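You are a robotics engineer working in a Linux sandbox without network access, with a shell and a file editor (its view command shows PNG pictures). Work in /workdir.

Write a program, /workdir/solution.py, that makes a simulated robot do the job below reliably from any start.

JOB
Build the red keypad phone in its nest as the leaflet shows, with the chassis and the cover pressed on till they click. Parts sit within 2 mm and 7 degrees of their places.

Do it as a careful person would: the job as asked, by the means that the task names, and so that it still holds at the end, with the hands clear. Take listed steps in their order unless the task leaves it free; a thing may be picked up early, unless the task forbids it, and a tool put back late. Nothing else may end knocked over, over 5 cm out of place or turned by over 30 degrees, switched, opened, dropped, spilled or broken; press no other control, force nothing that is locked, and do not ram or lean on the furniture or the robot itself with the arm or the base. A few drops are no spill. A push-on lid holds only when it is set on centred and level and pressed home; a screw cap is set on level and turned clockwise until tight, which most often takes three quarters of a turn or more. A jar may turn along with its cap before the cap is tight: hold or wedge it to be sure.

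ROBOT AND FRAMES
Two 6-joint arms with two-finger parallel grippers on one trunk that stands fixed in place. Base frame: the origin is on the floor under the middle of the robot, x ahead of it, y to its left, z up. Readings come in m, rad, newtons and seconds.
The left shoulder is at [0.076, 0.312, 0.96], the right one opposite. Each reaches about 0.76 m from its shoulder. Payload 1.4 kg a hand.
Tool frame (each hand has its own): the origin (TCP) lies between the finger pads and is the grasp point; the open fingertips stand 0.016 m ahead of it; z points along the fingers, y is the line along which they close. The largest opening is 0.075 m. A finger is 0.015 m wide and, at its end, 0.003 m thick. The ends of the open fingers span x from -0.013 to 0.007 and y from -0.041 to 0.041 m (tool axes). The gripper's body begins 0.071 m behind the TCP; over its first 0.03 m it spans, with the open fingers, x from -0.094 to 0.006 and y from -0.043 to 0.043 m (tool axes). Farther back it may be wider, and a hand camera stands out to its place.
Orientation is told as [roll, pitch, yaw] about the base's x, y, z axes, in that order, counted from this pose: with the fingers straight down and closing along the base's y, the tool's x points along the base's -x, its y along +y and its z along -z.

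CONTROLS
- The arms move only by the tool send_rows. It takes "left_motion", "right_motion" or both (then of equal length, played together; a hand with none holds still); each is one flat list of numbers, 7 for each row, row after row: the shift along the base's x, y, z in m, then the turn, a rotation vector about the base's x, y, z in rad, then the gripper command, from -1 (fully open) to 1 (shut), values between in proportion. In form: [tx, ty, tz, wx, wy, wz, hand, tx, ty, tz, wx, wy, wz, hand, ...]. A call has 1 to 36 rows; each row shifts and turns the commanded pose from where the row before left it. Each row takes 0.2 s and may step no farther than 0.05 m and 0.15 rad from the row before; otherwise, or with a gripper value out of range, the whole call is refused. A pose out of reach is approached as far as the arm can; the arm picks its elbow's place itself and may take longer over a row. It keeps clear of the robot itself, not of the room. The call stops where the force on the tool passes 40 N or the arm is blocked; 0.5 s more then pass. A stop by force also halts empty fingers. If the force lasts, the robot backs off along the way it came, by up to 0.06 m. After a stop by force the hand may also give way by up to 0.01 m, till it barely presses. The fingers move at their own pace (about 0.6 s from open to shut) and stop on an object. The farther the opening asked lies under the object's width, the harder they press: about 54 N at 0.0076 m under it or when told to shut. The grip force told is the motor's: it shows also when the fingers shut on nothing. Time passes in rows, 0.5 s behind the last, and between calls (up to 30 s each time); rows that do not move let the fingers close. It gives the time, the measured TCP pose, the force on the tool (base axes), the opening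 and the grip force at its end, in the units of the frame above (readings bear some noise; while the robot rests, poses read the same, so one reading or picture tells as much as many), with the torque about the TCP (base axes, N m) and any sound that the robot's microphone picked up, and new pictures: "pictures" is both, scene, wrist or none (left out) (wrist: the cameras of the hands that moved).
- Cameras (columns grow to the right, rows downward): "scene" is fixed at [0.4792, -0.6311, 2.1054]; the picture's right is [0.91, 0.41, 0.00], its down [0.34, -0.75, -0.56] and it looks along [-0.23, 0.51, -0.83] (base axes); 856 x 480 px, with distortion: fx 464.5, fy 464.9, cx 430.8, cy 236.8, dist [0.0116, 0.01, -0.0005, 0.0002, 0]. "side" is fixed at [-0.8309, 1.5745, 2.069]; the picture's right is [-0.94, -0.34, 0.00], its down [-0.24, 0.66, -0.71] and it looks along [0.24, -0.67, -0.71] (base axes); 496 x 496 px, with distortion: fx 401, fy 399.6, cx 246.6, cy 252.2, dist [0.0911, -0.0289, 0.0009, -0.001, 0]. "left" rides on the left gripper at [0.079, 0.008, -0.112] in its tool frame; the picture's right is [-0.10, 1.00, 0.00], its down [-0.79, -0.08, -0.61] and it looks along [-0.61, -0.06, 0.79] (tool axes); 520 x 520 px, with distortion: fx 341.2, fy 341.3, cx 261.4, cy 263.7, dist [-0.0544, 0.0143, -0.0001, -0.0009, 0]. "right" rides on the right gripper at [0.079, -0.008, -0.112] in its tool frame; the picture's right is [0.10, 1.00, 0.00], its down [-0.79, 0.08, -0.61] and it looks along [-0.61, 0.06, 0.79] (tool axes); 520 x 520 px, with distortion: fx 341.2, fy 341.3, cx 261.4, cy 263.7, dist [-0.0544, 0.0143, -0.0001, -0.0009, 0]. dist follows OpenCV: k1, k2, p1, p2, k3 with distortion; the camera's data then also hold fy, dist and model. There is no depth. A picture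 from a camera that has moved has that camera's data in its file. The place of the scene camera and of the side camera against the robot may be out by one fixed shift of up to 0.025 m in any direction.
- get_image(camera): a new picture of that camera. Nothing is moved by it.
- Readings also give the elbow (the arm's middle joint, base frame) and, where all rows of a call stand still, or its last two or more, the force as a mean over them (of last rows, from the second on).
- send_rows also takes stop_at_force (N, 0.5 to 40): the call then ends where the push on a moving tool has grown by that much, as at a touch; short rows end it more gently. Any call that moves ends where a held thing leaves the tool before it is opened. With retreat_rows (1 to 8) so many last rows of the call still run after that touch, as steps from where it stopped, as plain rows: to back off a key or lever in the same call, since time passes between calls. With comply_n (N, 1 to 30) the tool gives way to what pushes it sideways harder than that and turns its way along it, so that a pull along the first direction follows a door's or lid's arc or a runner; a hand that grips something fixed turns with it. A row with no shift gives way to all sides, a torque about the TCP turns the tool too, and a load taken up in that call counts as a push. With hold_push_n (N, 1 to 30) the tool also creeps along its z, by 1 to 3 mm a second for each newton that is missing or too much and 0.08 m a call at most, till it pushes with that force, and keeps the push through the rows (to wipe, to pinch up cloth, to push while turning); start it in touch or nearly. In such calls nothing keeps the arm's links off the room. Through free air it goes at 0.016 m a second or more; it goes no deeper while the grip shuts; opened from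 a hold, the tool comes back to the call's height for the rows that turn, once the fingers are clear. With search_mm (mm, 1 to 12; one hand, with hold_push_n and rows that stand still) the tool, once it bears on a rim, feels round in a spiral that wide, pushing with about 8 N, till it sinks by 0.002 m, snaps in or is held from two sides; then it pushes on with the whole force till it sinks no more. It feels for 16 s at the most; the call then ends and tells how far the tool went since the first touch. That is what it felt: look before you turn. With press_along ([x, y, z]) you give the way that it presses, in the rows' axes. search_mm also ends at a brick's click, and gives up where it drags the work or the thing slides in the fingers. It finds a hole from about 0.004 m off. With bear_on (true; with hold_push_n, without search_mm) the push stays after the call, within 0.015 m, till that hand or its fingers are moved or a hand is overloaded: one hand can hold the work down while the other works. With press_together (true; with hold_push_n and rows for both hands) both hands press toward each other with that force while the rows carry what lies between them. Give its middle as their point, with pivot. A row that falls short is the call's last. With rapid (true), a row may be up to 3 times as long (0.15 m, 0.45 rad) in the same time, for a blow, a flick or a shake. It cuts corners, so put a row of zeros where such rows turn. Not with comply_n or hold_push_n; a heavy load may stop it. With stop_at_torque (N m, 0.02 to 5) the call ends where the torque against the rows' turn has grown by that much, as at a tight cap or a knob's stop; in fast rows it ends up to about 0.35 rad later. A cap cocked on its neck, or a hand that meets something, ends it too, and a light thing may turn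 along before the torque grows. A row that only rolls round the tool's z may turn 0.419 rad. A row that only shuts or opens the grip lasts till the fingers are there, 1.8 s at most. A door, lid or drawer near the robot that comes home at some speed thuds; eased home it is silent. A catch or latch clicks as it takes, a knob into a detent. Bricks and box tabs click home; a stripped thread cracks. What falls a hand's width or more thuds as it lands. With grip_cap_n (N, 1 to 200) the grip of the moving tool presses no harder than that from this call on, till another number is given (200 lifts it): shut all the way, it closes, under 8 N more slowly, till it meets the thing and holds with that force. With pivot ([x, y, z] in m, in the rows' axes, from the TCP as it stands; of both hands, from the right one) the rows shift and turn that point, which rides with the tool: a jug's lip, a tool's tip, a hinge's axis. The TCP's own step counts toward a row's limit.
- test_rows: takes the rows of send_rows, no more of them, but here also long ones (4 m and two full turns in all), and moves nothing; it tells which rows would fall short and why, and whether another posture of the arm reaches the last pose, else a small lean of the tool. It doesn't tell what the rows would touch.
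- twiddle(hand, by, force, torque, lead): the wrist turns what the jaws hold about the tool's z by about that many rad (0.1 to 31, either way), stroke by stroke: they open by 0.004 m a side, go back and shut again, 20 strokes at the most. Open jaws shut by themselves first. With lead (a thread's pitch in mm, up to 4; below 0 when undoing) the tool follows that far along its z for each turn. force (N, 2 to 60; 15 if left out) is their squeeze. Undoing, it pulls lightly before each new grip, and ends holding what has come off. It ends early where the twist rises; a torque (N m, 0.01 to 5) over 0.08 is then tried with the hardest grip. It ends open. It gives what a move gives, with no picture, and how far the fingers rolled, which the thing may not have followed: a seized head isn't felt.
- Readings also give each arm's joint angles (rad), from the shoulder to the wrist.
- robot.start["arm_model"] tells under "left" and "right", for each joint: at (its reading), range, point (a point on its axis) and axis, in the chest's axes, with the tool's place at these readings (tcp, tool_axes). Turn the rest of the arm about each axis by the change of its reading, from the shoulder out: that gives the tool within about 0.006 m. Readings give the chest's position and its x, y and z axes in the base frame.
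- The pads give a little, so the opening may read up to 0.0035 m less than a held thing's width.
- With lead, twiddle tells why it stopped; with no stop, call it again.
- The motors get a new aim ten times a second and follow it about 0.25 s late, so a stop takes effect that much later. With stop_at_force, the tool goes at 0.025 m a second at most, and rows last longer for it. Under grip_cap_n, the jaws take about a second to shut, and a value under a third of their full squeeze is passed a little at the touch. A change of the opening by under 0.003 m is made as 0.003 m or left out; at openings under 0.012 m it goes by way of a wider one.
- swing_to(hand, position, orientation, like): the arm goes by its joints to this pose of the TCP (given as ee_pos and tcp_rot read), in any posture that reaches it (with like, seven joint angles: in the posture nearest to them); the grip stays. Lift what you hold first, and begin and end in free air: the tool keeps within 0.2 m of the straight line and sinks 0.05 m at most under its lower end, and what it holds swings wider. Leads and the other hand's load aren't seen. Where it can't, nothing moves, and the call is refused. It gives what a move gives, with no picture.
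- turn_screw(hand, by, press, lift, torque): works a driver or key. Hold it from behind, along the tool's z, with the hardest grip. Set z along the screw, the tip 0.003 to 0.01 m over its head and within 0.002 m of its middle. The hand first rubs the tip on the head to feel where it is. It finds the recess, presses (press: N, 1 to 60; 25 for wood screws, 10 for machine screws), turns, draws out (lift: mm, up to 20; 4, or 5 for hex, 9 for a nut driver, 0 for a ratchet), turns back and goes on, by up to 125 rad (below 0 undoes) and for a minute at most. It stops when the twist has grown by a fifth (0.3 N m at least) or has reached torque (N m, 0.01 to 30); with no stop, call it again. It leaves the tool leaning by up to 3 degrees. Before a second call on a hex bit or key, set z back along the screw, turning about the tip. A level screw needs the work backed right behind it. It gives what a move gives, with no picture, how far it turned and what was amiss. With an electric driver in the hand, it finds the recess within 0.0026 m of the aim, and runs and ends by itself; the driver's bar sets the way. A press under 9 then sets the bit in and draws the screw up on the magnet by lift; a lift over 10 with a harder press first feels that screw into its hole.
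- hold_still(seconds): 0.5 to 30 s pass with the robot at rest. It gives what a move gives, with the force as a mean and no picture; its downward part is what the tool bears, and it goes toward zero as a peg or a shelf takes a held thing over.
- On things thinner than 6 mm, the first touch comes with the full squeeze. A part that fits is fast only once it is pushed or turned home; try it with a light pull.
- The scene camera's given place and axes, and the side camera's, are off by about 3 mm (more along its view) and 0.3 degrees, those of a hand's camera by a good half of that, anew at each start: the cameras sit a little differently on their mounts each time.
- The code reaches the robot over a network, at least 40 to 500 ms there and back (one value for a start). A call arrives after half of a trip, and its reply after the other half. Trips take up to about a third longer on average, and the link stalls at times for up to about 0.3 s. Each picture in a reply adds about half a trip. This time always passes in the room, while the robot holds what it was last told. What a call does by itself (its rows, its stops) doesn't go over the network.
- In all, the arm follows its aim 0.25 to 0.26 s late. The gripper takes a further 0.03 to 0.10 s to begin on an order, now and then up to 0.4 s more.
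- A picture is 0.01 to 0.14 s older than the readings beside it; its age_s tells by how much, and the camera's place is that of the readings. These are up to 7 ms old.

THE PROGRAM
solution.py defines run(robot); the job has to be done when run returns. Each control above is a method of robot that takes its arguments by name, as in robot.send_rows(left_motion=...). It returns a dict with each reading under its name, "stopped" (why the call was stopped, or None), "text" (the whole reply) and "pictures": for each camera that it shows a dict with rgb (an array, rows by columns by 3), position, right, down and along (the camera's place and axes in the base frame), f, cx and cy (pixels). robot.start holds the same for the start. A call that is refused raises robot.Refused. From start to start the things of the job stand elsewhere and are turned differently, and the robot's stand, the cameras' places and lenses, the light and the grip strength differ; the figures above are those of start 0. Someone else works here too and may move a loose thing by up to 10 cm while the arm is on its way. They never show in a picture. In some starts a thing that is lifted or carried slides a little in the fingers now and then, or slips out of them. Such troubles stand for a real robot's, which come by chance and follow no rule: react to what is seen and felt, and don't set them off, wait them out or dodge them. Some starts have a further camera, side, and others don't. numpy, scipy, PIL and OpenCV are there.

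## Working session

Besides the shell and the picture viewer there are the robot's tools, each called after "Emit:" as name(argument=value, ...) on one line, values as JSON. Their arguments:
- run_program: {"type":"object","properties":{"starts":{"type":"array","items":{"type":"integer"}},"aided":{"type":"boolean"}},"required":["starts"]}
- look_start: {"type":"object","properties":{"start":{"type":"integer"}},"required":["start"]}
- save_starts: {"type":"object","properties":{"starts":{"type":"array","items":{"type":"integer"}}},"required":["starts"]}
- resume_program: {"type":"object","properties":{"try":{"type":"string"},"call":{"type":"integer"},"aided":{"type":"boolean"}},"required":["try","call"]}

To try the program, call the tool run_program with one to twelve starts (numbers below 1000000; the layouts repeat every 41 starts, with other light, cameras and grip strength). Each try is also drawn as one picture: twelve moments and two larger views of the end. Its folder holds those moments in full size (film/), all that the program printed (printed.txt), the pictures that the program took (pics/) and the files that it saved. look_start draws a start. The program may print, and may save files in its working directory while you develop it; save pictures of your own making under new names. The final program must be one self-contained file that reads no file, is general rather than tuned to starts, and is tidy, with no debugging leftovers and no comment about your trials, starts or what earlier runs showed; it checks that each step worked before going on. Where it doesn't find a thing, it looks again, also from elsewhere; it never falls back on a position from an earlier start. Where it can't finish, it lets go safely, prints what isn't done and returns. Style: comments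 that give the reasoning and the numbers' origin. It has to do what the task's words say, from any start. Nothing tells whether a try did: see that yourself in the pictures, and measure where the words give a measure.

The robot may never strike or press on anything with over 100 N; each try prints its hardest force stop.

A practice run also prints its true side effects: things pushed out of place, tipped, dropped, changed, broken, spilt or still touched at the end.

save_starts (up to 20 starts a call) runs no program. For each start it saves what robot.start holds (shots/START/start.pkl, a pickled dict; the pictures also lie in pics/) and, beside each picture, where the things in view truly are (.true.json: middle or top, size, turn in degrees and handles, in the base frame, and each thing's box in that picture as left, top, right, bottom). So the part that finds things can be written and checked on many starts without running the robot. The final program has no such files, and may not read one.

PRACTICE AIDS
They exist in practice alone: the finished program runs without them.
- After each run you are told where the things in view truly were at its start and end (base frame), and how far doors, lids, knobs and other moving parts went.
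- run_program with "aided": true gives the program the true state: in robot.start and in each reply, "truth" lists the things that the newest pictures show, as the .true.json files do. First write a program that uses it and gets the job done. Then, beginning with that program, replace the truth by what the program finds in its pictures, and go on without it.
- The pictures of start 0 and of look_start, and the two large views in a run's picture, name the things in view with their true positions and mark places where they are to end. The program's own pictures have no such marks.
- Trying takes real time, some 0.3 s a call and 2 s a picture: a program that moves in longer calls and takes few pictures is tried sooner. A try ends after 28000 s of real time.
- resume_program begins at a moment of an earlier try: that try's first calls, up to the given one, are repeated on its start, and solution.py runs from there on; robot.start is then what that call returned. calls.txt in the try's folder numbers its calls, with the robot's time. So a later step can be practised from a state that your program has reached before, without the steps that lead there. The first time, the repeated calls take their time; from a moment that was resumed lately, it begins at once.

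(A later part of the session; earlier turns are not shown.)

```bash
cd /workdir && cat src/70_job.py
```

```text
# ----------------------------------------------------------------- the job

SEATED = (0.3, 0.3, 0, 0, 0, 0.4)       # a part has some play in its seat, and so has the phone in the nest
SIDES = ((1, 0), (-1, 0), (0, 1), (0, -1))
PECKS = 6
CLICK_PUSH = 34                         # N: push fits take up to 30 N, and the robot stops itself at 40


class Job:
    """Picking, placing and pressing, each checked by the hand's camera."""

    def __init__(self, robot):
        self.world = World(robot)

    def seat_of(self, step):
        return self.world[step.host].frame @ flat_pose(*np.array(step.seat) * MM)

    def miss_of(self, step):
        """The part's place against its seat: shifts in mm and turns in degrees."""
        return step_between(self.seat_of(step), self.world[step.part].frame) / UNITS

    def pick(self, step, grip, exact):
        """Take the part; if exact, only at the grip's height."""
        world, arm, part = self.world, grip.arm, self.world[step.part]
        root = part.chain()[-1]

        def look():
            edges = world.look(arm, root, part)
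            share, alike = edges.agreement(part)[0], resemblance(edges.view, world.known, part)
            note('pick ', arm.miss(part.frame @ grip.hold), edges.agreement(part), alike)
            if share < 0.3 or alike < 0.25:
                raise Lost(part)

        world.make_way(arm)
        world.attend(arm, root)
        opening = min(grip.width + 0.012, FULL_OPENING)
        arm.travel(raised(part.frame @ grip.hold, 0.025), opening)
        look()
        arm.adjust(raised(part.frame @ grip.hold, part.shape.high[0, 2] + 0.002))
        look()
        thin, narrow = step.tip < 0, min(grip.width + 5 * MM, FULL_OPENING - 3.3 * MM)
        for attempt in range(6):
            if exact:
                arm.reach(part.frame @ grip.hold, (2, 1.2, 2))
                for least in (5, 2, 2):
                    arm.settle(part.frame @ grip.hold, narrow, (1.2, 1.0, 0.7), least)
                    look()
                    if (np.abs(arm.miss(part.frame @ grip.hold)) < (2.2, 2, 1.3)).all():
                        break
                if (np.abs(arm.miss(part.frame @ grip.hold)) > 4).any():
                    break
            else:
                # Where the ground is near, the fingertips simply go down till they meet it.
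                for _ in range(3):
                    arm.reach(raised(part.frame @ grip.hold, -(2.5 + attempt) * MM), (1.2, 1.4, 0.5), 6)
                    arm.relax()
                    look()
                    if np.abs(arm.miss(part.frame @ grip.hold)[:2]).max() < 2.2:
                        break
            # Fingers that shut all the way can flip a thin part, so they stop 3 mm short of its width.
            arm.fingers(grip.width - 3 * MM if thin else 0, 6, grip_cap_n=step.squeeze)
            # The jaws centre the part between them; a thin one often jumps up with one edge as they touch.
            held, lying = inverse(arm.hand.place) @ part.frame, part.place
            held[1, 3] = 0
            doubt = (0.3, 1.5, 1, 8, 1, 1) if thin else np.maximum(part.doubt / UNITS, (1, 1, 0.1, 1, 1, 2))
            part.lay(arm.hand.place @ held, doubt, part.host)
            edges = world.look(arm, root, part)
            held = inverse(arm.hand.place) @ part.frame
            off = step_between(inverse(grip.hold), held) / UNITS
            slant = abs(step_between(lying, part.place)[3]) * grip.width / MM if thin else 0
            note('held ', off, 'slant', slant, edges.agreement(part), 'opening', (arm.opening - grip.width) / MM, arm.reply[arm.side + '_grip_force'], truth(part))
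            # Too high, the fingers hold too little of it; too low, they stand on the walls of its seat.
            level = min(-1.0, step.tip + 0.6) < off[2] - slant / 2 < (1.6 - min(0, step.tip + 1.6)) + 0.1 * attempt
            if -(2 if thin else 3.8) * MM < arm.opening - grip.width < 2 * MM and slant < 2.2 + 0.5 * attempt and (level or not exact):
                held[1, 3] = 0
                part.put(held, (0.2, 1, 0.2, 3, 2, 2) if grip.yaw % 180 else (1, 0.2, 0.2, 2, 3, 2), arm.hand)
                arm.load, arm.load_width = part, arm.opening
                return
            arm.fingers(narrow if exact else opening, 3)
            part.put(lying if thin else part.place, (1, 1, 0.1, 0.1, 0.1, 2) if exact else doubt, part.host)
            look()
        raise Trouble(f'the fingers get no hold on the {part.name}')

    def let_go(self, arm, place, doubt, host):
        """Open the fingers a little and rise clear of the part."""
        part, arm.load = arm.load, None
        part.lay(place, doubt, host)
        arm.fingers(arm.load_width + 0.0055, 3, pictures='none')
        arm.rise(0.018, pictures='none')

    def set_down(self, arm, stage):
        """Leave the held part on the bench by the nest, for another grip."""
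        world, part, nest = self.world, arm.load, self.world['nest']
        world.attend(arm, nest)
        arm.travel(raised(stage, 0.018) @ inverse(part.place))
        # The hand may hide the nest here; it can do without, as the bench is found by touch.
        with suppress(Lost):
            world.look(arm, nest, part)
        for depth in np.arange(3, 16, 3) * MM:
            arm.adjust(raised(stage, -depth) @ inverse(part.place), pictures='none')
            note('stage', step_between(stage, part.frame) / UNITS, truth(part))
            if part.frame[2, 3] > BENCH_Z - depth + 2.5 * MM:
                break
        arm.relax()
        self.let_go(arm, flat_pose(*part.frame[:2, 3], BENCH_Z, yaw_of(part.frame)), (2, 2, 0.3, 0.3, 0.3, 5), nest)
        arm.fingers(min(arm.opening + 0.02, FULL_OPENING), 2)
        if is_large(part):
            world.set_apart(part, part.frame)
        else:
            edges = world.look(arm, nest, part)
            note('staged', step_between(part.expected, part.place) / UNITS, edges.agreement(part), truth(part))
            part.put(part.place, (1.5, 1.5, 0.1, 0.1, 0.1, 3), nest)

    def insert(self, step, arm):
        """Lower the held part into its seat and let go; True if it was seen to sink in.

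        The soft arm comes down up to 1 mm off its aim, and a pocket has 0.6 mm of play. So a part
        that lands on the wall is slid toward the middle, and if it doesn't sink, lifted and lowered anew.
        """
        world, part, nest = self.world, arm.load, self.world['nest']

        def goal(height):
            return raised(self.seat_of(step), height * MM) @ inverse(part.place)

        def look(word):
            edges = world.look(arm, nest, part)
            note(word, self.miss_of(step), 'slid', step_between(part.expected, part.place) / UNITS, edges.agreement(part), truth(part))
            return self.miss_of(step)

        def is_in(miss):
            # If it rests true to its seat yet high, the fingertips are on the wall and it will drop in.
            aside = np.abs(miss[:2]).max()
            turned = abs(miss[5]) * DEG * part.shape.size.max() / 2 / MM
            return (miss[2] < step.wall / 2 + 0.2 and aside < 1.4) or (aside + turned / 2 < 0.45 and miss[2] < step.wall + 2)

        world.attend(arm, nest)
        arm.travel(goal(18))
        look('over ')
        for _ in range(PECKS):
            for _ in range(3):
                arm.reach(goal(step.wall + 2.5 - min(step.tip, 0)), (0.5, 0.5, 1.0), 20)
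                if np.abs(look('hover')[:2]).max() < 1.2:
                    break
            arm.adjust(goal(-1))
            miss = look('down ')
            for _ in range(2):
                if not is_in(miss) and np.abs(miss[:2]).max() < 2.5:
                    arm.shove(goal(0))
                    miss = look('slide')
            if is_in(miss):
                break
        arm.relax()
        self.let_go(arm, raised(part.frame, -miss[2] * MM), (1, 1, 0.1, 0.1, 0.1, 2), world[step.host])
        return miss[2] < step.wall / 2 + 0.2

    def drop_in(self, step, arm):
        """Hold the card just over its holder and let it fall the last 4 mm: the fingers don't fit in."""
        world, part, nest = self.world, arm.load, self.world['nest']

        def goal(clearance):
            hand = self.seat_of(step) @ inverse(part.place)
            tips = apply(hand, [[x * 6 * MM, y * arm.opening / 2, FINGER_END * MM] for x in (-1, 1) for y in (-1, 1)])
            return raised(hand, self.seat_of(step)[2, 3] + (step.wall + clearance) * MM - tips[:, 2].min())

        world.attend(arm, nest)
        arm.travel(goal(14))
        world.look(arm, nest, part)
        arm.reach(goal(3), (1, 1, 1), 2)
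        # The holder leaves 0.5 mm of play, and the hand comes to rest that near in one step of ten.
        for within in np.linspace(0.3, 0.8, 14):
            world.look(arm, nest, part)
            miss = self.miss_of(step)
            note('hover', miss, arm.miss(goal(1.6)), 'slid', step_between(part.expected, part.place) / UNITS, truth(part))
            if np.abs(miss[:2]).max() < within + 0.05 and abs(miss[5]) < 3 * within and arm.miss(goal(1.6))[2] < 2:
                break
            arm.reach(goal(1.6), (within, within, 1.5), 80)
        self.let_go(arm, raised(part.frame, -miss[2] * MM), (1, 1, 0.1, 0.1, 0.1, 2), world[step.host])

    def side_views(self, step, grip):
        """Two views of a seat, 0.1 m apart: one alone can't tell a raised part from a shifted one."""
        world, arm, part, views = self.world, grip.arm, self.world[step.part], []

        def aside(offset):
            return self.seat_of(step) @ flat_pose(0, 0, 0.018, grip.yaw * DEG) @ flat_pose(0.01, offset, 0, -grip.yaw * DEG) @ grip.hold

        offsets = [0] + [offset for offset in np.linspace(-0.08, 0.08, 17) if arm.room(aside(offset)) > 0.01]
        low, high = min(offsets), max(offsets)
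        world.make_way(arm)
        world.attend(arm, world['nest'])
        for offset in (max(low, min(-0.05, high - 0.1)), min(high, max(0.05, low + 0.1))):
            arm.travel(aside(offset), straight=np.linalg.norm(step_between(arm.hand.place, aside(offset))) < 0.2)
            views.append(world.look(arm, world['nest'], part).view.pin(part.host))
        return views

    def is_seated(self, step, views, sank):
        """Tell whether the part lies flat in its seat, or aslant on one of the walls."""
        world, part, seat = self.world, self.world[step.part], flat_pose(*np.array(step.seat) * MM)
        size, wall = part.shape.size[:2], step.wall * MM
        ways = [seat] + [nudged(seat, np.r_[1.3 * MM * np.array(side), wall / 2, np.arcsin(wall / size[::-1] * [side[1], -side[0]]), 0])
                         for side in SIDES]
        trials = []
        for number, way in enumerate(ways):
            part.put(way, (1, 1, 0.4, *(0.8 * MM / size[::-1] / DEG), 3), part.host)
            slide_to_fit(views, world.known, part)
            found = fit_views(views, world.known, [part], (3.01, 2.5, 2), [part], 0.6)
            # A part that was seen to sink in most likely lies flat, so a slant has to fit clearly better.
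            favour = (0.15 if sank else 0.03) * (number == 0)
            trials.append((np.mean([edges.agreement(part, 0.6)[0] for edges in found] or 0) + favour, part.place))
        share, place = max(trials, key=lambda trial: trial[0])
        part.put(place, (1.5, 1.5, 0.7, 3, 3, 4), part.host)
        miss, alike = self.miss_of(step), max(resemblance(view, world.known, part) for view in views)
        # How high its highest corner is, less the 0.3 degrees that a fit's tilt may be out.
        lift = miss[2] + np.maximum(np.abs(miss[[4, 3]]) - 0.3, 0) * DEG @ size / 2 / MM
        note('rest ', miss, 'lift', lift, np.array([trial[0] for trial in trials]) * 10, alike, truth(part))
        if share < 0.3 or alike < 0.25:
            raise Lost(part)
        if lift > 0.55 * step.wall or np.abs(miss[:2]).max() > 1.6 or abs(miss[5]) > 6:
            return False
        part.put(seat @ flat_pose(*miss[:2] * MM, 0, miss[5] * DEG), SEATED, part.host)
        return True

    def touch(self, arm, axes, point):
        """Shut the fingers and set their tips lightly on a point; returns the hand's pose for it."""
        nest = self.world['nest']
        spot = inverse(nest.frame) @ pose(axes, point - fingertip(axes))
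        arm.travel(raised(nest.frame @ spot, 0.014), straight=True, pictures='none')
        arm.fingers(0, 6, grip_cap_n=20)
        self.world.look(arm, nest)
        arm.reach(raised(nest.frame @ spot, 0.003), (1.2, 1.2, 1.5))
        arm.adjust(raised(nest.frame @ spot, -0.002), pictures='none')
        note('touch', arm.miss(nest.frame @ spot))
        return nest.frame @ spot

    def nudge(self, step, arm, side):
        """Push a part that lies aslant on a wall off it; side (x, y) tells which. False if out of reach.

        A fingertip on its top would slide sooner than the part, and an upright finger would stop
        at the wall. Leaning, the fingers' flat ends make a ramp that reaches over the wall.
        """
        world, part, nest = self.world, self.world[step.part], self.world['nest']
        half, heading = np.abs(side) @ part.shape.size[:2] / 2, np.arctan2(-side[1], -side[0])
        # The ramp's foot goes 2 mm lower than the raised edge, so the ramp meets it 5.5 mm ahead.
        level = part.shape.high[0, 2] + (step.wall - 2) * MM
        start = half + (max(0, self.miss_of(step)[:2] @ side) + 8) * MM

        def ramp(axes, distance, height=0.0):
            return self.seat_of(step) @ pose(axes, [*np.multiply(side, distance), level + height] - fingertip(axes))

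        ways = [(other, axes) for other in world.arms.values()
                for axes in (tool_axes(heading, 20 * DEG), tool_axes(heading + np.pi, -20 * DEG))]
        rooms = [min(0.15, *(other.room(ramp(axes, distance, height), 0.4) for distance, height in ((start, 0.045), (0, 0))))
                 for other, axes in ways]
        if max(rooms) < 0.03:
            return False
        arm, axes = ways[np.argmax([room + 0.05 * (room > 0.03 and way[0] is arm) for room, way in zip(rooms, ways)])]
        world.make_way(arm)
        world.attend(arm, nest)
        arm.travel(ramp(axes, start, 0.016), np.clip(np.abs(side[::-1]) @ part.shape.size[:2] - 0.005, 0, 0.03))
        world.look(arm, nest)
        arm.reach(ramp(axes, start, 0.004), (1.5, 1.5, 1.5))
        arm.fingers(None, 1)
        world.look(arm, nest)
        arm.reach(ramp(axes, start), (1.2, 0.9, 0.7), 20)
        note('ramp', np.array(side), arm.side, arm.miss(ramp(axes, start)), truth(part))
        for _ in range(12):
            arm.creep(ramp(axes, half - 0.002))
            note('  at ', step_between(ramp(axes, half), arm.hand.place)[3:] / DEG, arm.miss(ramp(axes, half)), np.array(arm.reply[arm.side + '_force']))
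            if abs(arm.miss(ramp(axes, half - 0.002))[0]) < 3:
                break
        arm.relax()
        arm.adjust(ramp(axes, start, 0.005), pictures='none')
        arm.rise(0.018, pictures='none')
        return True

    def press(self, step, grip):
        """Press the middle of a part with the shut fingertips, harder and harder, till it clicks."""
        arm, part = grip.arm, self.world[step.part]
        for along in (-2.7, -30, 30):
            self.touch(arm, (part.frame @ grip.hold)[:3, :3], apply(part.frame, [along * MM, 0, part.shape.size[2]]))
            start, push, clicked = arm.aim, 0, False
            while not clicked and push < CLICK_PUSH and start[2, 3] - arm.aim[2, 3] < 0.14:
                # The arm gives about 2 mm for each newton, so these steps come up to the push from below.
                deeper = raised(arm.aim, -np.clip((CLICK_PUSH + 1 - push) * 1.5 * MM, 0.004, 0.016))
                reply = arm.send(line(arm.aim, deeper, 0.008) + [deeper] * 2, pictures='none')
                clicked = any(sound in reply['text'] for sound in ('snap', 'click'))
                push = np.inf if reply['stopped'] else reply[arm.side + '_force'][2]
                note('push ', push, (start - arm.aim)[2, 3] / MM)
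            arm.send(line(arm.aim, raised(start, 0.025), 0.02), pictures='none')
            arm.strain = np.zeros(6)
            if clicked:
                arm.fingers(FULL_OPENING, 3)
                part.put(raised(part.place, -0.7 * MM), (0.5, 0.5, 0.5, 0, 0, 0.5), part.host)
                self.world.look(arm, self.world['nest'], part)
                note('pressed', self.miss_of(step), truth(part))
                part.put(part.place, SURE, part.host)
                return
        raise Trouble(f'the {part.name} does not click')

    def fit_part(self, step, failed):
        """One try at bringing a part from where it lies into its seat; True if it lies there afterwards."""
        self.grip, stage = plan(self.world, step, self.seat_of(step), failed)
        grip = self.grip
        note('grip', *name_of(grip), 'direct' if stage is None else 'staged')
        failed.append(name_of(grip))
        # Fingers that go down too far beside a part on a riser or on the phone would take that along.
        part = self.world[step.part]
        self.pick(step, grip, exact=stage is None or crowding(self.world, part, grip) < -1.5)
        failed.clear()
        if stage is not None:
            self.set_down(grip.arm, stage)
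            return False
        sank = (self.drop_in if step.part == 'test card' else self.insert)(step, grip.arm)
        # A thin part can't be taken out again, so nudging is all that can be done for it.
        tried = []
        for nudges_left in reversed(range(3 if step.tip > 0 else 9)):
            if self.is_seated(step, self.side_views(step, grip), sank):
                return True
            if nudges_left:
                # It is on the wall that it is shifted toward and that it rises toward.
                miss = self.miss_of(step)
                toward = miss[:2] + np.array([-miss[4], miss[3]]) * DEG * part.shape.size[:2] / (step.wall * MM)
                for side in sorted(SIDES, key=lambda side: 0.5 * tried.count(side) - toward @ side):
                    tried.append(side)
                    if self.nudge(step, grip.arm, side):
                        break
        if step.tip < 0:
            raise Stuck(f'the {step.part} does not go into its seat')
        return False

    def recover(self, step, trouble):
        """Get the hand clear and empty, and find again what was lost."""
        world, arm = self.world, self.grip.arm
        note('TROUBLE', trouble, truth(world[step.part]))
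        if arm.load:
            self.set_down(arm, min(stages(world, arm.load), key=lambda stage: awkwardness(self.grip, stage)))
        arm.rise(0.02, pictures='none')
        if isinstance(trouble, Lost) and trouble.thing.name in KITS:
            world.find(trouble.thing, [], [arm])
        if isinstance(trouble, Lost) and trouble.thing is world[step.part]:
            world.refind(arm, trouble.thing)

    def assemble(self, step):
        failed, trouble, self.grip = [], None, None
        for _ in range(10):
            try:
                if trouble:
                    self.recover(step, trouble)
                trouble = None
                if self.fit_part(step, failed):
                    break
            except Trouble as new_trouble:
                if self.grip is None or trouble and not isinstance(new_trouble, Lost):
                    raise
                trouble = new_trouble
        else:
            raise Trouble(f'the {step.part} does not go into its seat')
        if step.part in CLICKING:
            self.press(step, self.grip)
```

```bash
cd /workdir && cat src/40_arm.py src/50_world.py
```

```text
# -------------------------------------------------------------------- arms

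DOWN = np.diag([-1.0, 1.0, -1.0])       # the tool's axes at roll = pitch = yaw = 0
JOINTS = [0, 1, 3, 4, 5, 6]             # the third of the seven readings is no joint
FULL_OPENING = 0.075
FINGER_END = 16.3                       # mm ahead of the TCP, where the fingertips touch
TRAVEL_Z = BENCH_Z + 0.065              # the TCP's height between places: the tips pass 20 mm over the phone
# How far a joint's command runs ahead before the joint follows (friction, and play in the base joint).
SLACK = np.array([6.0, 9.0, 5.5, 5.0, 4.5, 4.0]) * 1e-3
STEADY_BEND = 0.7                       # with its elbow straighter than this (rad) the hand wanders by some mm
MOST_LAG = 0.008                        # a command this far beyond an obstacle presses with about 4 N


class Trouble(Exception):
    """A step didn't work."""


class Stuck(Exception):
    """A step didn't work, and there is no other way to try it."""


class Lost(Trouble):
    """A thing is not where it was, or has left the fingers."""

    def __init__(self, thing):
        super().__init__(f'the {thing.name} is not where it was')
        self.thing = thing


def tool_axes(yaw, lean=0.0):
    """Fingers down, closing along y at yaw 0, and leaning away from the camera about the closing axis."""
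    return turn([0, 0, yaw]) @ turn([0, -lean, 0]) @ DOWN


def fingertip(axes):
    """From the TCP to where the shut fingers first touch a level top: their flat end, or its edge."""
    ends = np.array([[6, 0, FINGER_END], [-6.3, 0, FINGER_END]]) * MM @ axes.T
    return ends[ends[:, 2] < ends[:, 2].min() + 0.7 * MM].mean(0)


def raised(frame, height):
    return flat_pose(0, 0, height) @ frame


def line(start, end, pace, least=1):
    """Frames from start (left out) to end, at most pace metres and 0.12 rad apart."""
    shift, swing = end[:3, 3] - start[:3, 3], turn_of(end[:3, :3] @ start[:3, :3].T)
    count = max(least, int(np.ceil(max(np.linalg.norm(shift) / pace, np.linalg.norm(swing) / 0.12))))
    return [pose(turn(swing * share) @ start[:3, :3], start[:3, 3] + shift * share)
            for share in np.arange(1, count + 1) / count]


class Arm:
    """One arm: its kinematics, its readings, and where its hand truly is."""

    def __init__(self, robot, side):
        self.robot, self.side = robot, side
        start, model = robot.start, robot.start['arm_model'][side]
        chest = pose(np.array(start['chest axes']).T, start['chest position'])
        self.zero, self.limits = np.array(model['at'])[JOINTS], np.array(model['range'])[JOINTS]
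        self.pivots = apply(chest, np.array(model['point'])[JOINTS])
        axes = np.array(model['axis'])[JOINTS] @ chest[:3, :3].T
        self.axes = axes / np.linalg.norm(axes, axis=1, keepdims=True)
        self.tool = chest @ pose(nearest_turn(np.array(model['tool_axes']).T), model['tcp'])
        self.hand = Thing(side + ' hand', None, np.eye(4))
        self.error = np.zeros(6)
        self.note(start)
        picture = start['pictures'][side]
        lens = pose(nearest_turn(np.c_[picture['right'], picture['down'], picture['along']]), picture['position'])
        self.camera = Thing(side + ' camera', None, inverse(self.read) @ lens, SURE, self.hand)
        self.cast = np.zeros(3)
        self.aim, self.grip, self.strain = self.read, -1.0, np.zeros(6)
        self.load, self.load_width = None, 0.0

    def forward(self, joints):
        """The tool's frame at these joint angles, and its motion per joint (shift over turn)."""
        frame, axes, pivots = np.eye(4), [], []
        for axis, pivot, rotation in zip(self.axes, self.pivots, turn(self.axes * (joints - self.zero)[:, None])):
            axes.append(frame[:3, :3] @ axis)
            pivots.append(apply(frame, pivot))
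            frame = frame @ pose(rotation, pivot - rotation @ pivot)
        frame = frame @ self.tool
        return frame, np.c_[np.cross(axes, frame[:3, 3] - pivots), axes].T

    def solve(self, frame):
        """The joint angles for a tool frame, elbow up, or None if it is out of reach."""
        joints = np.array([0, 0.7, 1.4, 0.8, np.pi / 2, 0])
        heading = np.arctan2(*(frame[:2, 3] - self.pivots[0, :2])[::-1])
        joints[0] = heading * self.axes[0, 2]
        rest = self.forward(joints)
        joints[5] = wrapped(yaw_of(frame) - yaw_of(rest[0])) * np.sign(rest[1][5, 5])
        for _ in range(25):
            now, motion = self.forward(joints)
            miss = np.r_[frame[:3, 3] - now[:3, 3], turn_of(frame[:3, :3] @ now[:3, :3].T)]
            if np.abs(miss).max() < 1e-5:
                return joints
            step = motion.T @ np.linalg.solve(motion @ motion.T + 1e-6 * np.eye(6), miss)
            joints = np.clip(joints + step * min(1, 0.5 / np.abs(step).max()), *self.limits.T)
        return None

    def room(self, frame, bend=STEADY_BEND):
        """How far (rad) the joints stay from their limits and the elbow from this bend, at a true pose."""
        joints = self.solve(self.read_of(frame))
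        if joints is None:
            return -1.0
        return min((joints - self.limits[:, 0]).min(), (self.limits[:, 1] - joints).min(), (joints[2] - bend) / 2)

    # The hand's error against its reading is nearly constant in the upright plane of the arm.

    def plane(self, frame):
        return turn([0, 0, np.arctan2(*(frame[:2, 3] - self.pivots[0, :2])[::-1])])

    def true_of(self, read, sign=1):
        plane, error = self.plane(read), sign * self.error
        return pose(turn(plane @ error[3:]) @ read[:3, :3], read[:3, 3] + plane @ error[:3])

    def read_of(self, true):
        return self.true_of(true, -1)

    def learn_error(self, read):
        plane, true = self.plane(read), self.hand.place
        self.error = np.r_[(true[:3, 3] - read[:3, 3]) @ plane, turn_of(true[:3, :3] @ read[:3, :3].T) @ plane]

    def note(self, reply):
        self.reply, self.opening = reply, reply[self.side + '_opening']
        self.joints = np.array(reply[self.side + '_joint angles'])[JOINTS]
        self.read = pose(Rotation.from_euler('xyz', reply[self.side + '_tcp_rot']).as_matrix() @ DOWN,
                         reply[self.side + '_ee_pos'])
        self.hand.place = self.true_of(self.read)

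    def rows(self, aims):
        """The rows that lead through these frames, and the frame that they end at."""
        rows, end = [], self.aim
        for aim in aims:
            # The robot takes rows to 0.1 mm, so the running sum is kept of the rounded ones.
            row = np.round(np.r_[aim[:3, 3] - end[:3, 3], turn_of(aim[:3, :3] @ end[:3, :3].T)], 4)
            end = pose(turn(row[3:]) @ end[:3, :3], end[:3, 3] + row[:3])
            rows += row.tolist() + [self.grip]
        return {self.side + '_motion': rows}, end

    def send(self, aims, opening=None, **options):
        """Command these frames, one a row, and return the last reply."""
        if opening is not None:
            self.grip = float(np.clip(1 - 2 * opening / FULL_OPENING, -1, 1))
        for first in range(0, len(aims), 36):
            rows, end = self.rows(aims[first:first + 36])
            reply = self.robot.send_rows(**{**rows, 'pictures': 'wrist' if first + 36 >= len(aims) else 'none', **options})
            self.note(reply)
            halted = reply['stopped'] or 'out of reach' in reply['text']
            self.aim, self.strain = (self.read, np.zeros(6)) if halted else (end, self.strain)
            # The pads give by up to 3.5 mm; fingers that come closer, or as close as told, are empty.
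            empty = max(self.load_width - 4 * MM, (1 - self.grip) / 2 * FULL_OPENING + 0.5 * MM)
            if self.load and ('left the tool' in reply['text'] or self.opening < empty):
                part, self.load = self.load, None
                part.put(part.frame, SURE)
                raise Lost(part)
            if halted:
                # The arm was still moving then, so the picture and the readings don't agree.
                self.reply = {**reply, 'pictures': {}}
                break
        return reply

    def clears_body(self, *targets):
        """Whether the robot lets the arm go to these true poses, and 8 mm nearer to its trunk."""
        aims, joints = [], self.joints
        for target in targets:
            inward = target[:3, 3] * [-1, -1, 0]
            end = self.solve(self.read_of(flat_pose(*0.008 * inward / np.linalg.norm(inward)) @ target))
            if end is None:
                return False
            aims += [self.forward(joints + (end - joints) * share)[0] for share in (1 / 3, 2 / 3, 1)]
            joints = end
        return 'body' not in self.robot.test_rows(**self.rows(aims)[0])['text']

    def view(self):
        if self.side not in self.reply['pictures']:
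            self.fingers(None, 1)
        picture = self.reply['pictures'].get(self.side) or self.robot.get_image(camera=self.side)['pictures'][self.side]
        view = View(picture, self.camera, self.opening)
        view.cast, view.read = self.cast, self.read
        return view

    def route(self, target):
        """Frames up to the travel height, across by the joints, and down to the true pose target."""
        end = self.read_of(target)
        if np.linalg.norm(step_between(self.aim, end) * [1, 1, 0, 0.03, 0.03, 0.03]) < 0.02:
            return line(self.aim, end, 0.02)
        level = TRAVEL_Z - self.error[2]
        up, over = (raised(frame, max(0, level - frame[2, 3])) for frame in (self.aim, end))
        first, last = self.solve(up), self.solve(over)
        if first is None:
            up, first = self.aim, self.joints
        if last is None:
            raise Trouble('it is out of reach')
        count = int(max(np.linalg.norm(over[:3, 3] - up[:3, 3]) / 0.036,
                        (np.abs(last - first) @ [1, 0, 0.3, 0.5, 0.5, 1]) / 0.125)) + 2
        frames = line(self.aim, up, 0.015) if up[2, 3] > self.aim[2, 3] else []
        for share in np.arange(1, count + 1) / count:
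            frame = self.forward(first + (last - first) * share)[0]
            frame = raised(frame, max(0, level - frame[2, 3]))
            frames += line(frames[-1] if frames else self.aim, frame, 0.045)
        return frames + (line(over, end, 0.015, 2) if over[2, 3] > end[2, 3] else [])

    def travel(self, target, opening=None, straight=False, **options):
        """Go to the true pose target: by way of the travel height, or straight."""
        aims = line(self.aim, self.read_of(target), 0.025) if straight else self.route(target)
        before, after = (self.solve(frame) for frame in ([self.aim] + aims)[-2:])
        self.strain = np.zeros(6) if before is None or after is None else np.clip((after - before) / SLACK / 2, -1, 1)
        return self.send(aims + aims[-1:], opening, **options)

    def adjust(self, target, opening=None, **options):
        """A small move of the hand to the true pose target.

        A joint that is to move against the way it is strained gets its slack added, so that
        all joints set off together and the hand goes straight.
        """
        lag = np.clip(self.aim[:3, 3] - self.read[:3, 3], -MOST_LAG, MOST_LAG)
        frames = pose(self.aim[:3, :3], self.read[:3, 3] + lag), self.read_of(target), self.read
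        commanded, wanted, now = joints = [self.solve(frame) for frame in frames]
        if any(angles is None for angles in joints):
            return self.send(line(self.aim, self.read_of(target), 0.01, 2), opening, **options)
        way = wanted - now
        want = np.tanh(way / 0.002)
        taken_up = 0.7 * (want - self.strain) * np.abs(want)
        self.strain = self.strain + taken_up / 0.7
        start = commanded + taken_up * SLACK
        count = 1 + int(np.linalg.norm(target[:3, 3] - self.hand.place[:3, 3]) / 0.004 + np.abs(way).max() / 0.08)
        aims = [self.forward(start + way * share)[0] for share in np.arange(1, count + 1) / count]
        # A picture is a little older than the readings, so the hand rests for a row before one.
        return self.send(aims + aims[-1:] * ('pictures' not in options), opening, **options)

    def miss(self, target):
        """How far (mm) the hand is from a true pose: along and across its jaws, and in height."""
        off = self.hand.place[:3, 3] - target[:3, 3]
        across = target[:3, 1]
        return np.array([off @ np.cross(across, [0, 0, -1]), off @ across, off[2]]) / MM

    def creep(self, target, opening=None):
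        """One small step toward the true pose target.

        Each new aim leaves the soft arm some 0.5 mm off at random. Correcting that in full would
        only add to it, so a step makes up for less than half of the miss, and for 1.5 mm at most.
        """
        shift, swing = 0.4 * (target - self.hand.place)[:3, 3], 0.4 * turn_of(target[:3, :3] @ self.hand.place[:3, :3].T)
        shift[:2] /= max(1, np.linalg.norm(shift[:2]) / (1.5 * MM))
        lag = np.clip((self.aim - self.read)[:3, 3] + shift, -MOST_LAG, MOST_LAG)
        self.send([pose(turn(swing) @ self.aim[:3, :3], self.read[:3, 3] + lag)], opening, pictures='none')

    def reach(self, target, within, tries=12):
        """Move until the readings put the hand within so many mm of the target."""
        for number in range(tries):
            if np.linalg.norm(step_between(self.hand.place, target) / UNITS) > (5 if number else 2.5):
                self.adjust(target, pictures='none')
            else:
                self.creep(target)
            if (np.abs(self.miss(target)) < within).all():
                break

    def settle(self, target, opening, within, least):
        """The same in at least so many steps, with the fingers working by 3 mm at about this opening.

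        Moving fingers shake the joints loose, and the hand then sinks or rises by up to 3 mm to
        where it is in balance. So that is done now, and not when they close on a part.
        """
        for number in range(1, 30):
            self.creep(target, opening + 3.2 * MM * (self.opening < opening + 1.6 * MM))
            if number >= least and (np.abs(self.miss(target)) < within).all():
                break

    def shove(self, target, tries=5):
        """Slide the hand, which bears lightly on something, to the target's x and y, or till it sinks.

        Friction holds it at first; each try adds what is missing to the command, till it gives.
        """
        level = self.hand.place[2, 3]
        for _ in range(tries):
            self.adjust(raised(target, self.hand.place[2, 3] - 0.3 * MM - target[2, 3]), pictures='none')
            if self.hand.place[2, 3] < level - 1.2 * MM or np.abs(self.miss(target)[:2]).max() < 0.35:
                break

    def rise(self, height, **options):
        return self.adjust(raised(self.hand.place, height), **options)

    def relax(self):
        """Take the strain off the joints, so that none breaks loose later."""
        self.strain = np.zeros(6)
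        self.send([self.read], pictures='none')

    def fingers(self, opening, rows, **options):
        return self.send([self.aim] * rows, opening, **options)


# --------------------------------------------------------------- the bench

BENCH_AREA = (0.14, 0.76, -0.52, 0.52)
# Where a hand's camera looks from when it searches: x, y (for the left hand), z and lean.
LOOKOUTS = [(0.24, 0.22, 1.0, -5), (0.36, 0.2, 1.0, 0), (0.46, 0.24, 0.92, 0), (0.52, 0.33, 0.92, 14),
            (0.48, 0.15, 0.91, 15), (0.24, 0.05, 0.97, -5), (0.26, 0.38, 0.97, -5), (0.36, 0.05, 0.93, 6)]
PARKED = (0.27, 0.4, 0.95)
ON_RISER = (0.2, 0.2, 0.05, 0.1, 0.1, 0.3)
LYING = (0, 0, 1.5, 2, 2, 0)            # on the bench, on a mat, or aslant on its edge
FALLEN = (3, 3, 1, 5, 5, 8)
# Where a lost part is sought from: metres ahead and aside of its last place, and the hand's turn.
SEARCH = [(0, 0, 0), (0.07, 0, 0), (-0.07, 0, 0), (0, 0.08, 50), (0, -0.08, -50), (0, 0, 80), (0, 0, -80)]


def is_large(part):
    return part.shape.size.max() > 0.1


class World:
    """What is known of the things on the bench, and the looking that keeps it true."""

    def __init__(self, robot):
        self.arms = {side: Arm(robot, side) for side in ('left', 'right')}
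        self.things = {name: Thing(name, shape, flat_pose(0, 0, BENCH_Z)) for name, shape in SHAPES.items()}
        for mat, kit in KITS.items():
            for name, spot in kit.items():
                self[name].put(flat_pose(*np.array([*spot, RISER_TOP[mat]]) * MM), ON_RISER, self[mat])
        self.known, self.fixes = [], {}

    def __getitem__(self, name):
        return self.things[name]

    def group(self, host):
        """The host and all that it carries."""
        return sorted((thing for thing in self.things.values() if host in thing.chain()), key=lambda thing: thing is not host)

    def park(self, arm):
        x, y, z = PARKED
        arm.travel(pose(tool_axes(0), [x, y * np.sign(arm.pivots[0, 1]), z]), pictures='none')

    def lookout(self, arm, number):
        x, y, z, lean = LOOKOUTS[number]
        arm.travel(pose(tool_axes(0, lean * DEG), [x, y * np.sign(arm.pivots[0, 1]), z]), FULL_OPENING)
        return arm.view()

    def survey(self):
        """Find the mats, the nest, the chassis and the cover."""
        views = []
        for side, arm in self.arms.items():
            self.make_way(arm)
            mine = [self.lookout(arm, number) for number in range(3)]
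            settle_camera(mine)
            arm.cast = colour_cast(mine)
            for view in mine:
                view.cast = arm.cast
            self.find(self[side + ' mat'], [(arm, view) for view in mine[:2]], [arm], first=True)
            self.square_up(arm, self[side + ' mat'], mine)
            views += [(arm, view) for view in mine]
        for name in ('nest', 'chassis', 'battery cover'):
            self.find(self[name], views, list(self.arms.values())[::-1])

    def square_up(self, arm, mat, views):
        """One picture can't tell a turned mat from a turned hand; the hand's way over the mat can."""
        seen = []
        for view in views:
            if self.fix(arm, mat, view, 0.7):
                seen.append((arm.hand.place, view.read))
        if len(seen) > 1:
            true, read = (np.array([complex(*frame[:2, 3]) for frame in frames]) for frames in zip(*seen))
            angle = np.angle(np.vdot(true - true.mean(), read - read.mean()))
            shift = read.mean() - true.mean() * np.exp(1j * angle)
            change = flat_pose(shift.real, shift.imag, 0, angle)
            mat.put(change @ mat.place, SURE)
            arm.hand.place = change @ seen[-1][0]
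            arm.learn_error(seen[-1][1])
        arm.note(arm.reply)

    def make_way(self, arm):
        """Park the other arm if it is on this side of its shoulder."""
        for other in self.arms.values():
            if other is not arm and (other.read[1, 3] * np.sign(other.pivots[0, 1]) < 0.33 or other.read[2, 3] < 0.9):
                self.park(other)

    def find(self, thing, views, arms, first=False):
        """Search the views for the thing, and then new ones from the other lookouts."""
        if self.spot(thing, views, BENCH_AREA, first):
            return
        for number in list(range(3, len(LOOKOUTS))) + [2, 1, 0]:
            for arm in arms:
                self.make_way(arm)
                if self.spot(thing, [(arm, self.lookout(arm, number))], BENCH_AREA, first):
                    return
        raise Trouble(f'the {thing.name} is not to be seen')

    def spot(self, thing, views, area, first=False):
        """Put a loose thing where the views show it best; False if none shows it well."""
        group = self.group(thing)
        others = [other for other in self.known if other not in group]
        cell = np.clip(np.hypot(*thing.shape.size[:2]) / 45, 1 * MM, 5 * MM)
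        trials = []
        for arm, view in views:
            arm.hand.put(arm.true_of(view.read), SURE)
            thing.put(flat_pose(0, 0, BENCH_Z), SURE)
            found = sightings(view, group, others, area, cell)
            trials += [(score, place, arm, view) for score, place in found]
        best = None
        for _, place, arm, view in sorted(trials, key=lambda trial: -trial[0])[:2 if first else 6]:
            for half_turn in (0,) if first else (0, np.pi):
                # Before its first fix a hand's tilt is some degrees out; only then is it fitted too.
                arm.hand.put(arm.true_of(view.read), (5, 5, 5, 4, 4, 2) if first else (0, 0, 2, 0.3, 0.3, 0))
                lying = (1.5, 1.5, 1.5) if thing.name not in (*KITS, 'nest') else (0, 0, 0)
                thing.put(place @ flat_pose(0, 0, lying[0] * MM, half_turn), (40, 40, *lying, 15))
                edges = fit(view, group + others, [arm.hand, thing], (12, 9, 6, 4, 3, 2), group)
                share, count = edges.agreement() if edges else (0, 0)
                merit = share ** 2 * np.sqrt(count)
                note('spot', thing.name, arm.side, thing.place[:3, 3], yaw_of(thing.place) / DEG, share, count)
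                if share > 0.6 and count > 30 and (best is None or merit > best[0]):
                    best = merit, thing.place, arm, view, arm.hand.place
        if best is not None:
            _, place, arm, view, arm.hand.place = best
            thing.put(place, SURE if thing.name in (*KITS, 'nest') else LYING)
            self.known = others + group
            if first:
                arm.learn_error(view.read)
        for arm, _ in views:
            arm.note(arm.reply)
        return best is not None

    def refind(self, arm, part):
        """Search round its last place for a part that has slipped or been moved, and then all over."""
        last = part.frame
        self.known = [thing for thing in self.known if thing is not part]
        heading = np.arctan2(*(last[:2, 3] - arm.pivots[0, :2])[::-1])
        # From this height the smallest part is some 15 px long and the view covers 9 cm to each side.
        height = 0.09 + 0.8 * part.shape.size.max()
        for ahead, aside, swing in SEARCH:
            middle = apply(flat_pose(*last[:2, 3], BENCH_Z, heading), [ahead, aside, 0])
            frames = [pose(axes, middle - axes[:, 2] * height)
                      for axes in (tool_axes(heading + swing * DEG, lean * DEG) for lean in (0, 15, -15, 30, 45))]
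            frames = [frame for frame in frames if arm.room(frame, 0.3) > 0.05]
            if frames:
                arm.travel(frames[0], FULL_OPENING)
                if self.make_out(arm, part, last, middle, 0.12):
                    return
        for number in range(len(LOOKOUTS)):
            for arm in self.arms.values():
                self.make_way(arm)
                self.lookout(arm, number)
                if self.make_out(arm, part, last, arm.hand.place[:3, 3], 0.2):
                    return
        raise Trouble(f'the {part.name} is not to be seen')

    def set_apart(self, part, frame):
        """A large part on the bench is a root of its own: it shows enough edges to fix a hand by."""
        part.put(frame, LYING)
        self.fixes = {key: fix for key, fix in self.fixes.items() if part.name not in key}

    def nearest_root(self, point):
        def distance(root):
            beyond = np.abs(apply(inverse(root.frame), point)[:2]) - root.shape.size[:2] / 2
            return np.linalg.norm(np.maximum(beyond, 0))

        root = min((self[name] for name in ('nest', *KITS)), key=distance)
        return root, distance(root)

    def make_out(self, arm, part, last, middle, span):
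        """Seek the part in the newest picture, lying on whatever is there; False if it doesn't show."""
        view, others = arm.view(), self.known
        self.fix(arm, self.nearest_root(middle)[0], view, 0.6)
        eye, top = arm.camera.frame[:3, 3], [0, 0, part.shape.high[0, 2]]
        part.put(flat_pose(0, 0, BENCH_Z + 0.007), SURE)
        area = np.repeat(middle[:2], 2) + [-span, span, -span, span]
        cell = np.clip(np.hypot(*part.shape.size[:2]) / 45, 1 * MM, 5 * MM)
        best = None
        for score, seen in sightings(view, [part], others, area, cell, 4):
            ray = apply(seen, top) - eye
            for quarter in range(4):
                place = seen @ flat_pose(0, 0, 0, quarter * np.pi / 2)
                for _ in range(3):
                    # The part is where the ray to its top meets the height that it would lie at.
                    place = rested(others, part, place)
                    place[:3, 3] += eye + ray * (apply(place, top)[2] - eye[2]) / ray[2] - apply(place, top)
                for reaches in ((8, 6, 4, 3), (3.01, 2)):
                    part.put(place, FALLEN)
                    edges = fit(view, others + [part], [part], reaches, [part])
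                    place = rested(others, part, part.place)
                share = edges.agreement()[0] if edges else 0
                alike = resemblance(view, others + [part], part)
                # A part that looks the same both ways round has most likely kept its turn.
                merit = share * alike * (1 + 0.06 * np.cos(yaw_of(part.place) - yaw_of(last)))
                note('make out', part.name, score, part.place[:3, 3] / MM, yaw_of(part.place) / DEG, share, alike)
                if share > 0.45 and alike > 0.35 and (best is None or merit > best[0]):
                    best = merit, part.place
        if best is not None:
            root, distance = self.nearest_root(best[1][:3, 3])
            if is_large(part) and distance > 0:
                self.set_apart(part, best[1])
            else:
                part.lay(best[1], FALLEN, root)
            self.known = others + [part]
        record(self, arm, part, view, None)
        return best is not None

    def attend(self, arm, root):
        """Take up the hand's error as it was last seen at this root."""
        if (arm.side, root.name) in self.fixes:
            arm.error = self.fixes[arm.side, root.name][1]
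            arm.note(arm.reply)

    def look(self, arm, root, part=None):
        """Fix the hand, what it holds and what the root carries by the newest picture."""
        last = self.fixes.get((arm.side, root.name))
        moved = step_between(last[0], arm.read) if last else np.ones(6)
        edges = self.fix(arm, root, arm.view(), min(1, np.linalg.norm(moved[:3]) / 0.4 + np.linalg.norm(moved[3:]) / 6), part)
        if edges is None:
            self.fixes.pop((arm.side, root.name), None)
            raise Lost(root)
        arm.learn_error(arm.read)
        self.fixes[arm.side, root.name] = arm.read, arm.error
        return edges

    def fix(self, arm, root, view, far, part=None):
        """Fit a view; far (0 to 1) tells how far the hand has come since its error was last seen."""
        hand, lens = arm.hand, arm.camera.place
        ground = [thing for thing in self.known if root in thing.chain()]
        tracked = ground + [thing for thing in self.known if hand in thing.chain()]
        if part is not root and part in ground:
            ground.remove(part)
        start = arm.true_of(view.read)

        def attempts():
            """Ever wider searches (far, turn of the camera), as long as the best fit is a poor one."""
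            yield far, np.zeros(3)
            for wide, enough in [(far, 0.6 if far < 0.1 else 0.8)] + [(1, 0.55)] * int(far < 0.7):
                if share < enough:
                    hand.place = start
                    yield from ((wide, swing) for swing in camera_turns(view, self.known, (4 + 4 * wide) * DEG, ground, 2))

        merit, share, place, doubt = 30, 0, None, None
        for wide, swing in attempts():
            hand.put(start, np.repeat([1.5 + 9 * wide, 0.25 + wide], 3))
            hand.place = start @ lens @ pose(turn(swing), np.zeros(3)) @ inverse(lens)
            edges = fit(view, self.known, [hand], (9, 6, 4, 3), ground)
            agreed, count = edges.agreement() if edges else (0, 0)
            # A freer hand fits a little better in any case, so it has to fit clearly better.
            if count / (1.25 if wide > far else 1) > merit:
                merit, share, place, doubt = count / (1.25 if wide > far else 1), agreed, hand.place, hand.doubt
        if share < 0.4:
            hand.place = start
            record(self, arm, root, view, None)
            return None
        hand.place, hand.doubt = place, doubt
        if part is not None and part is not root:
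            slide_to_fit([view], self.known, part)
        edges = fit(view, self.known, [hand] + [thing for thing in tracked if thing.doubt.any()], (3.01, 2.5, 2), tracked)
        record(self, arm, root, view, edges)
        return edges
```

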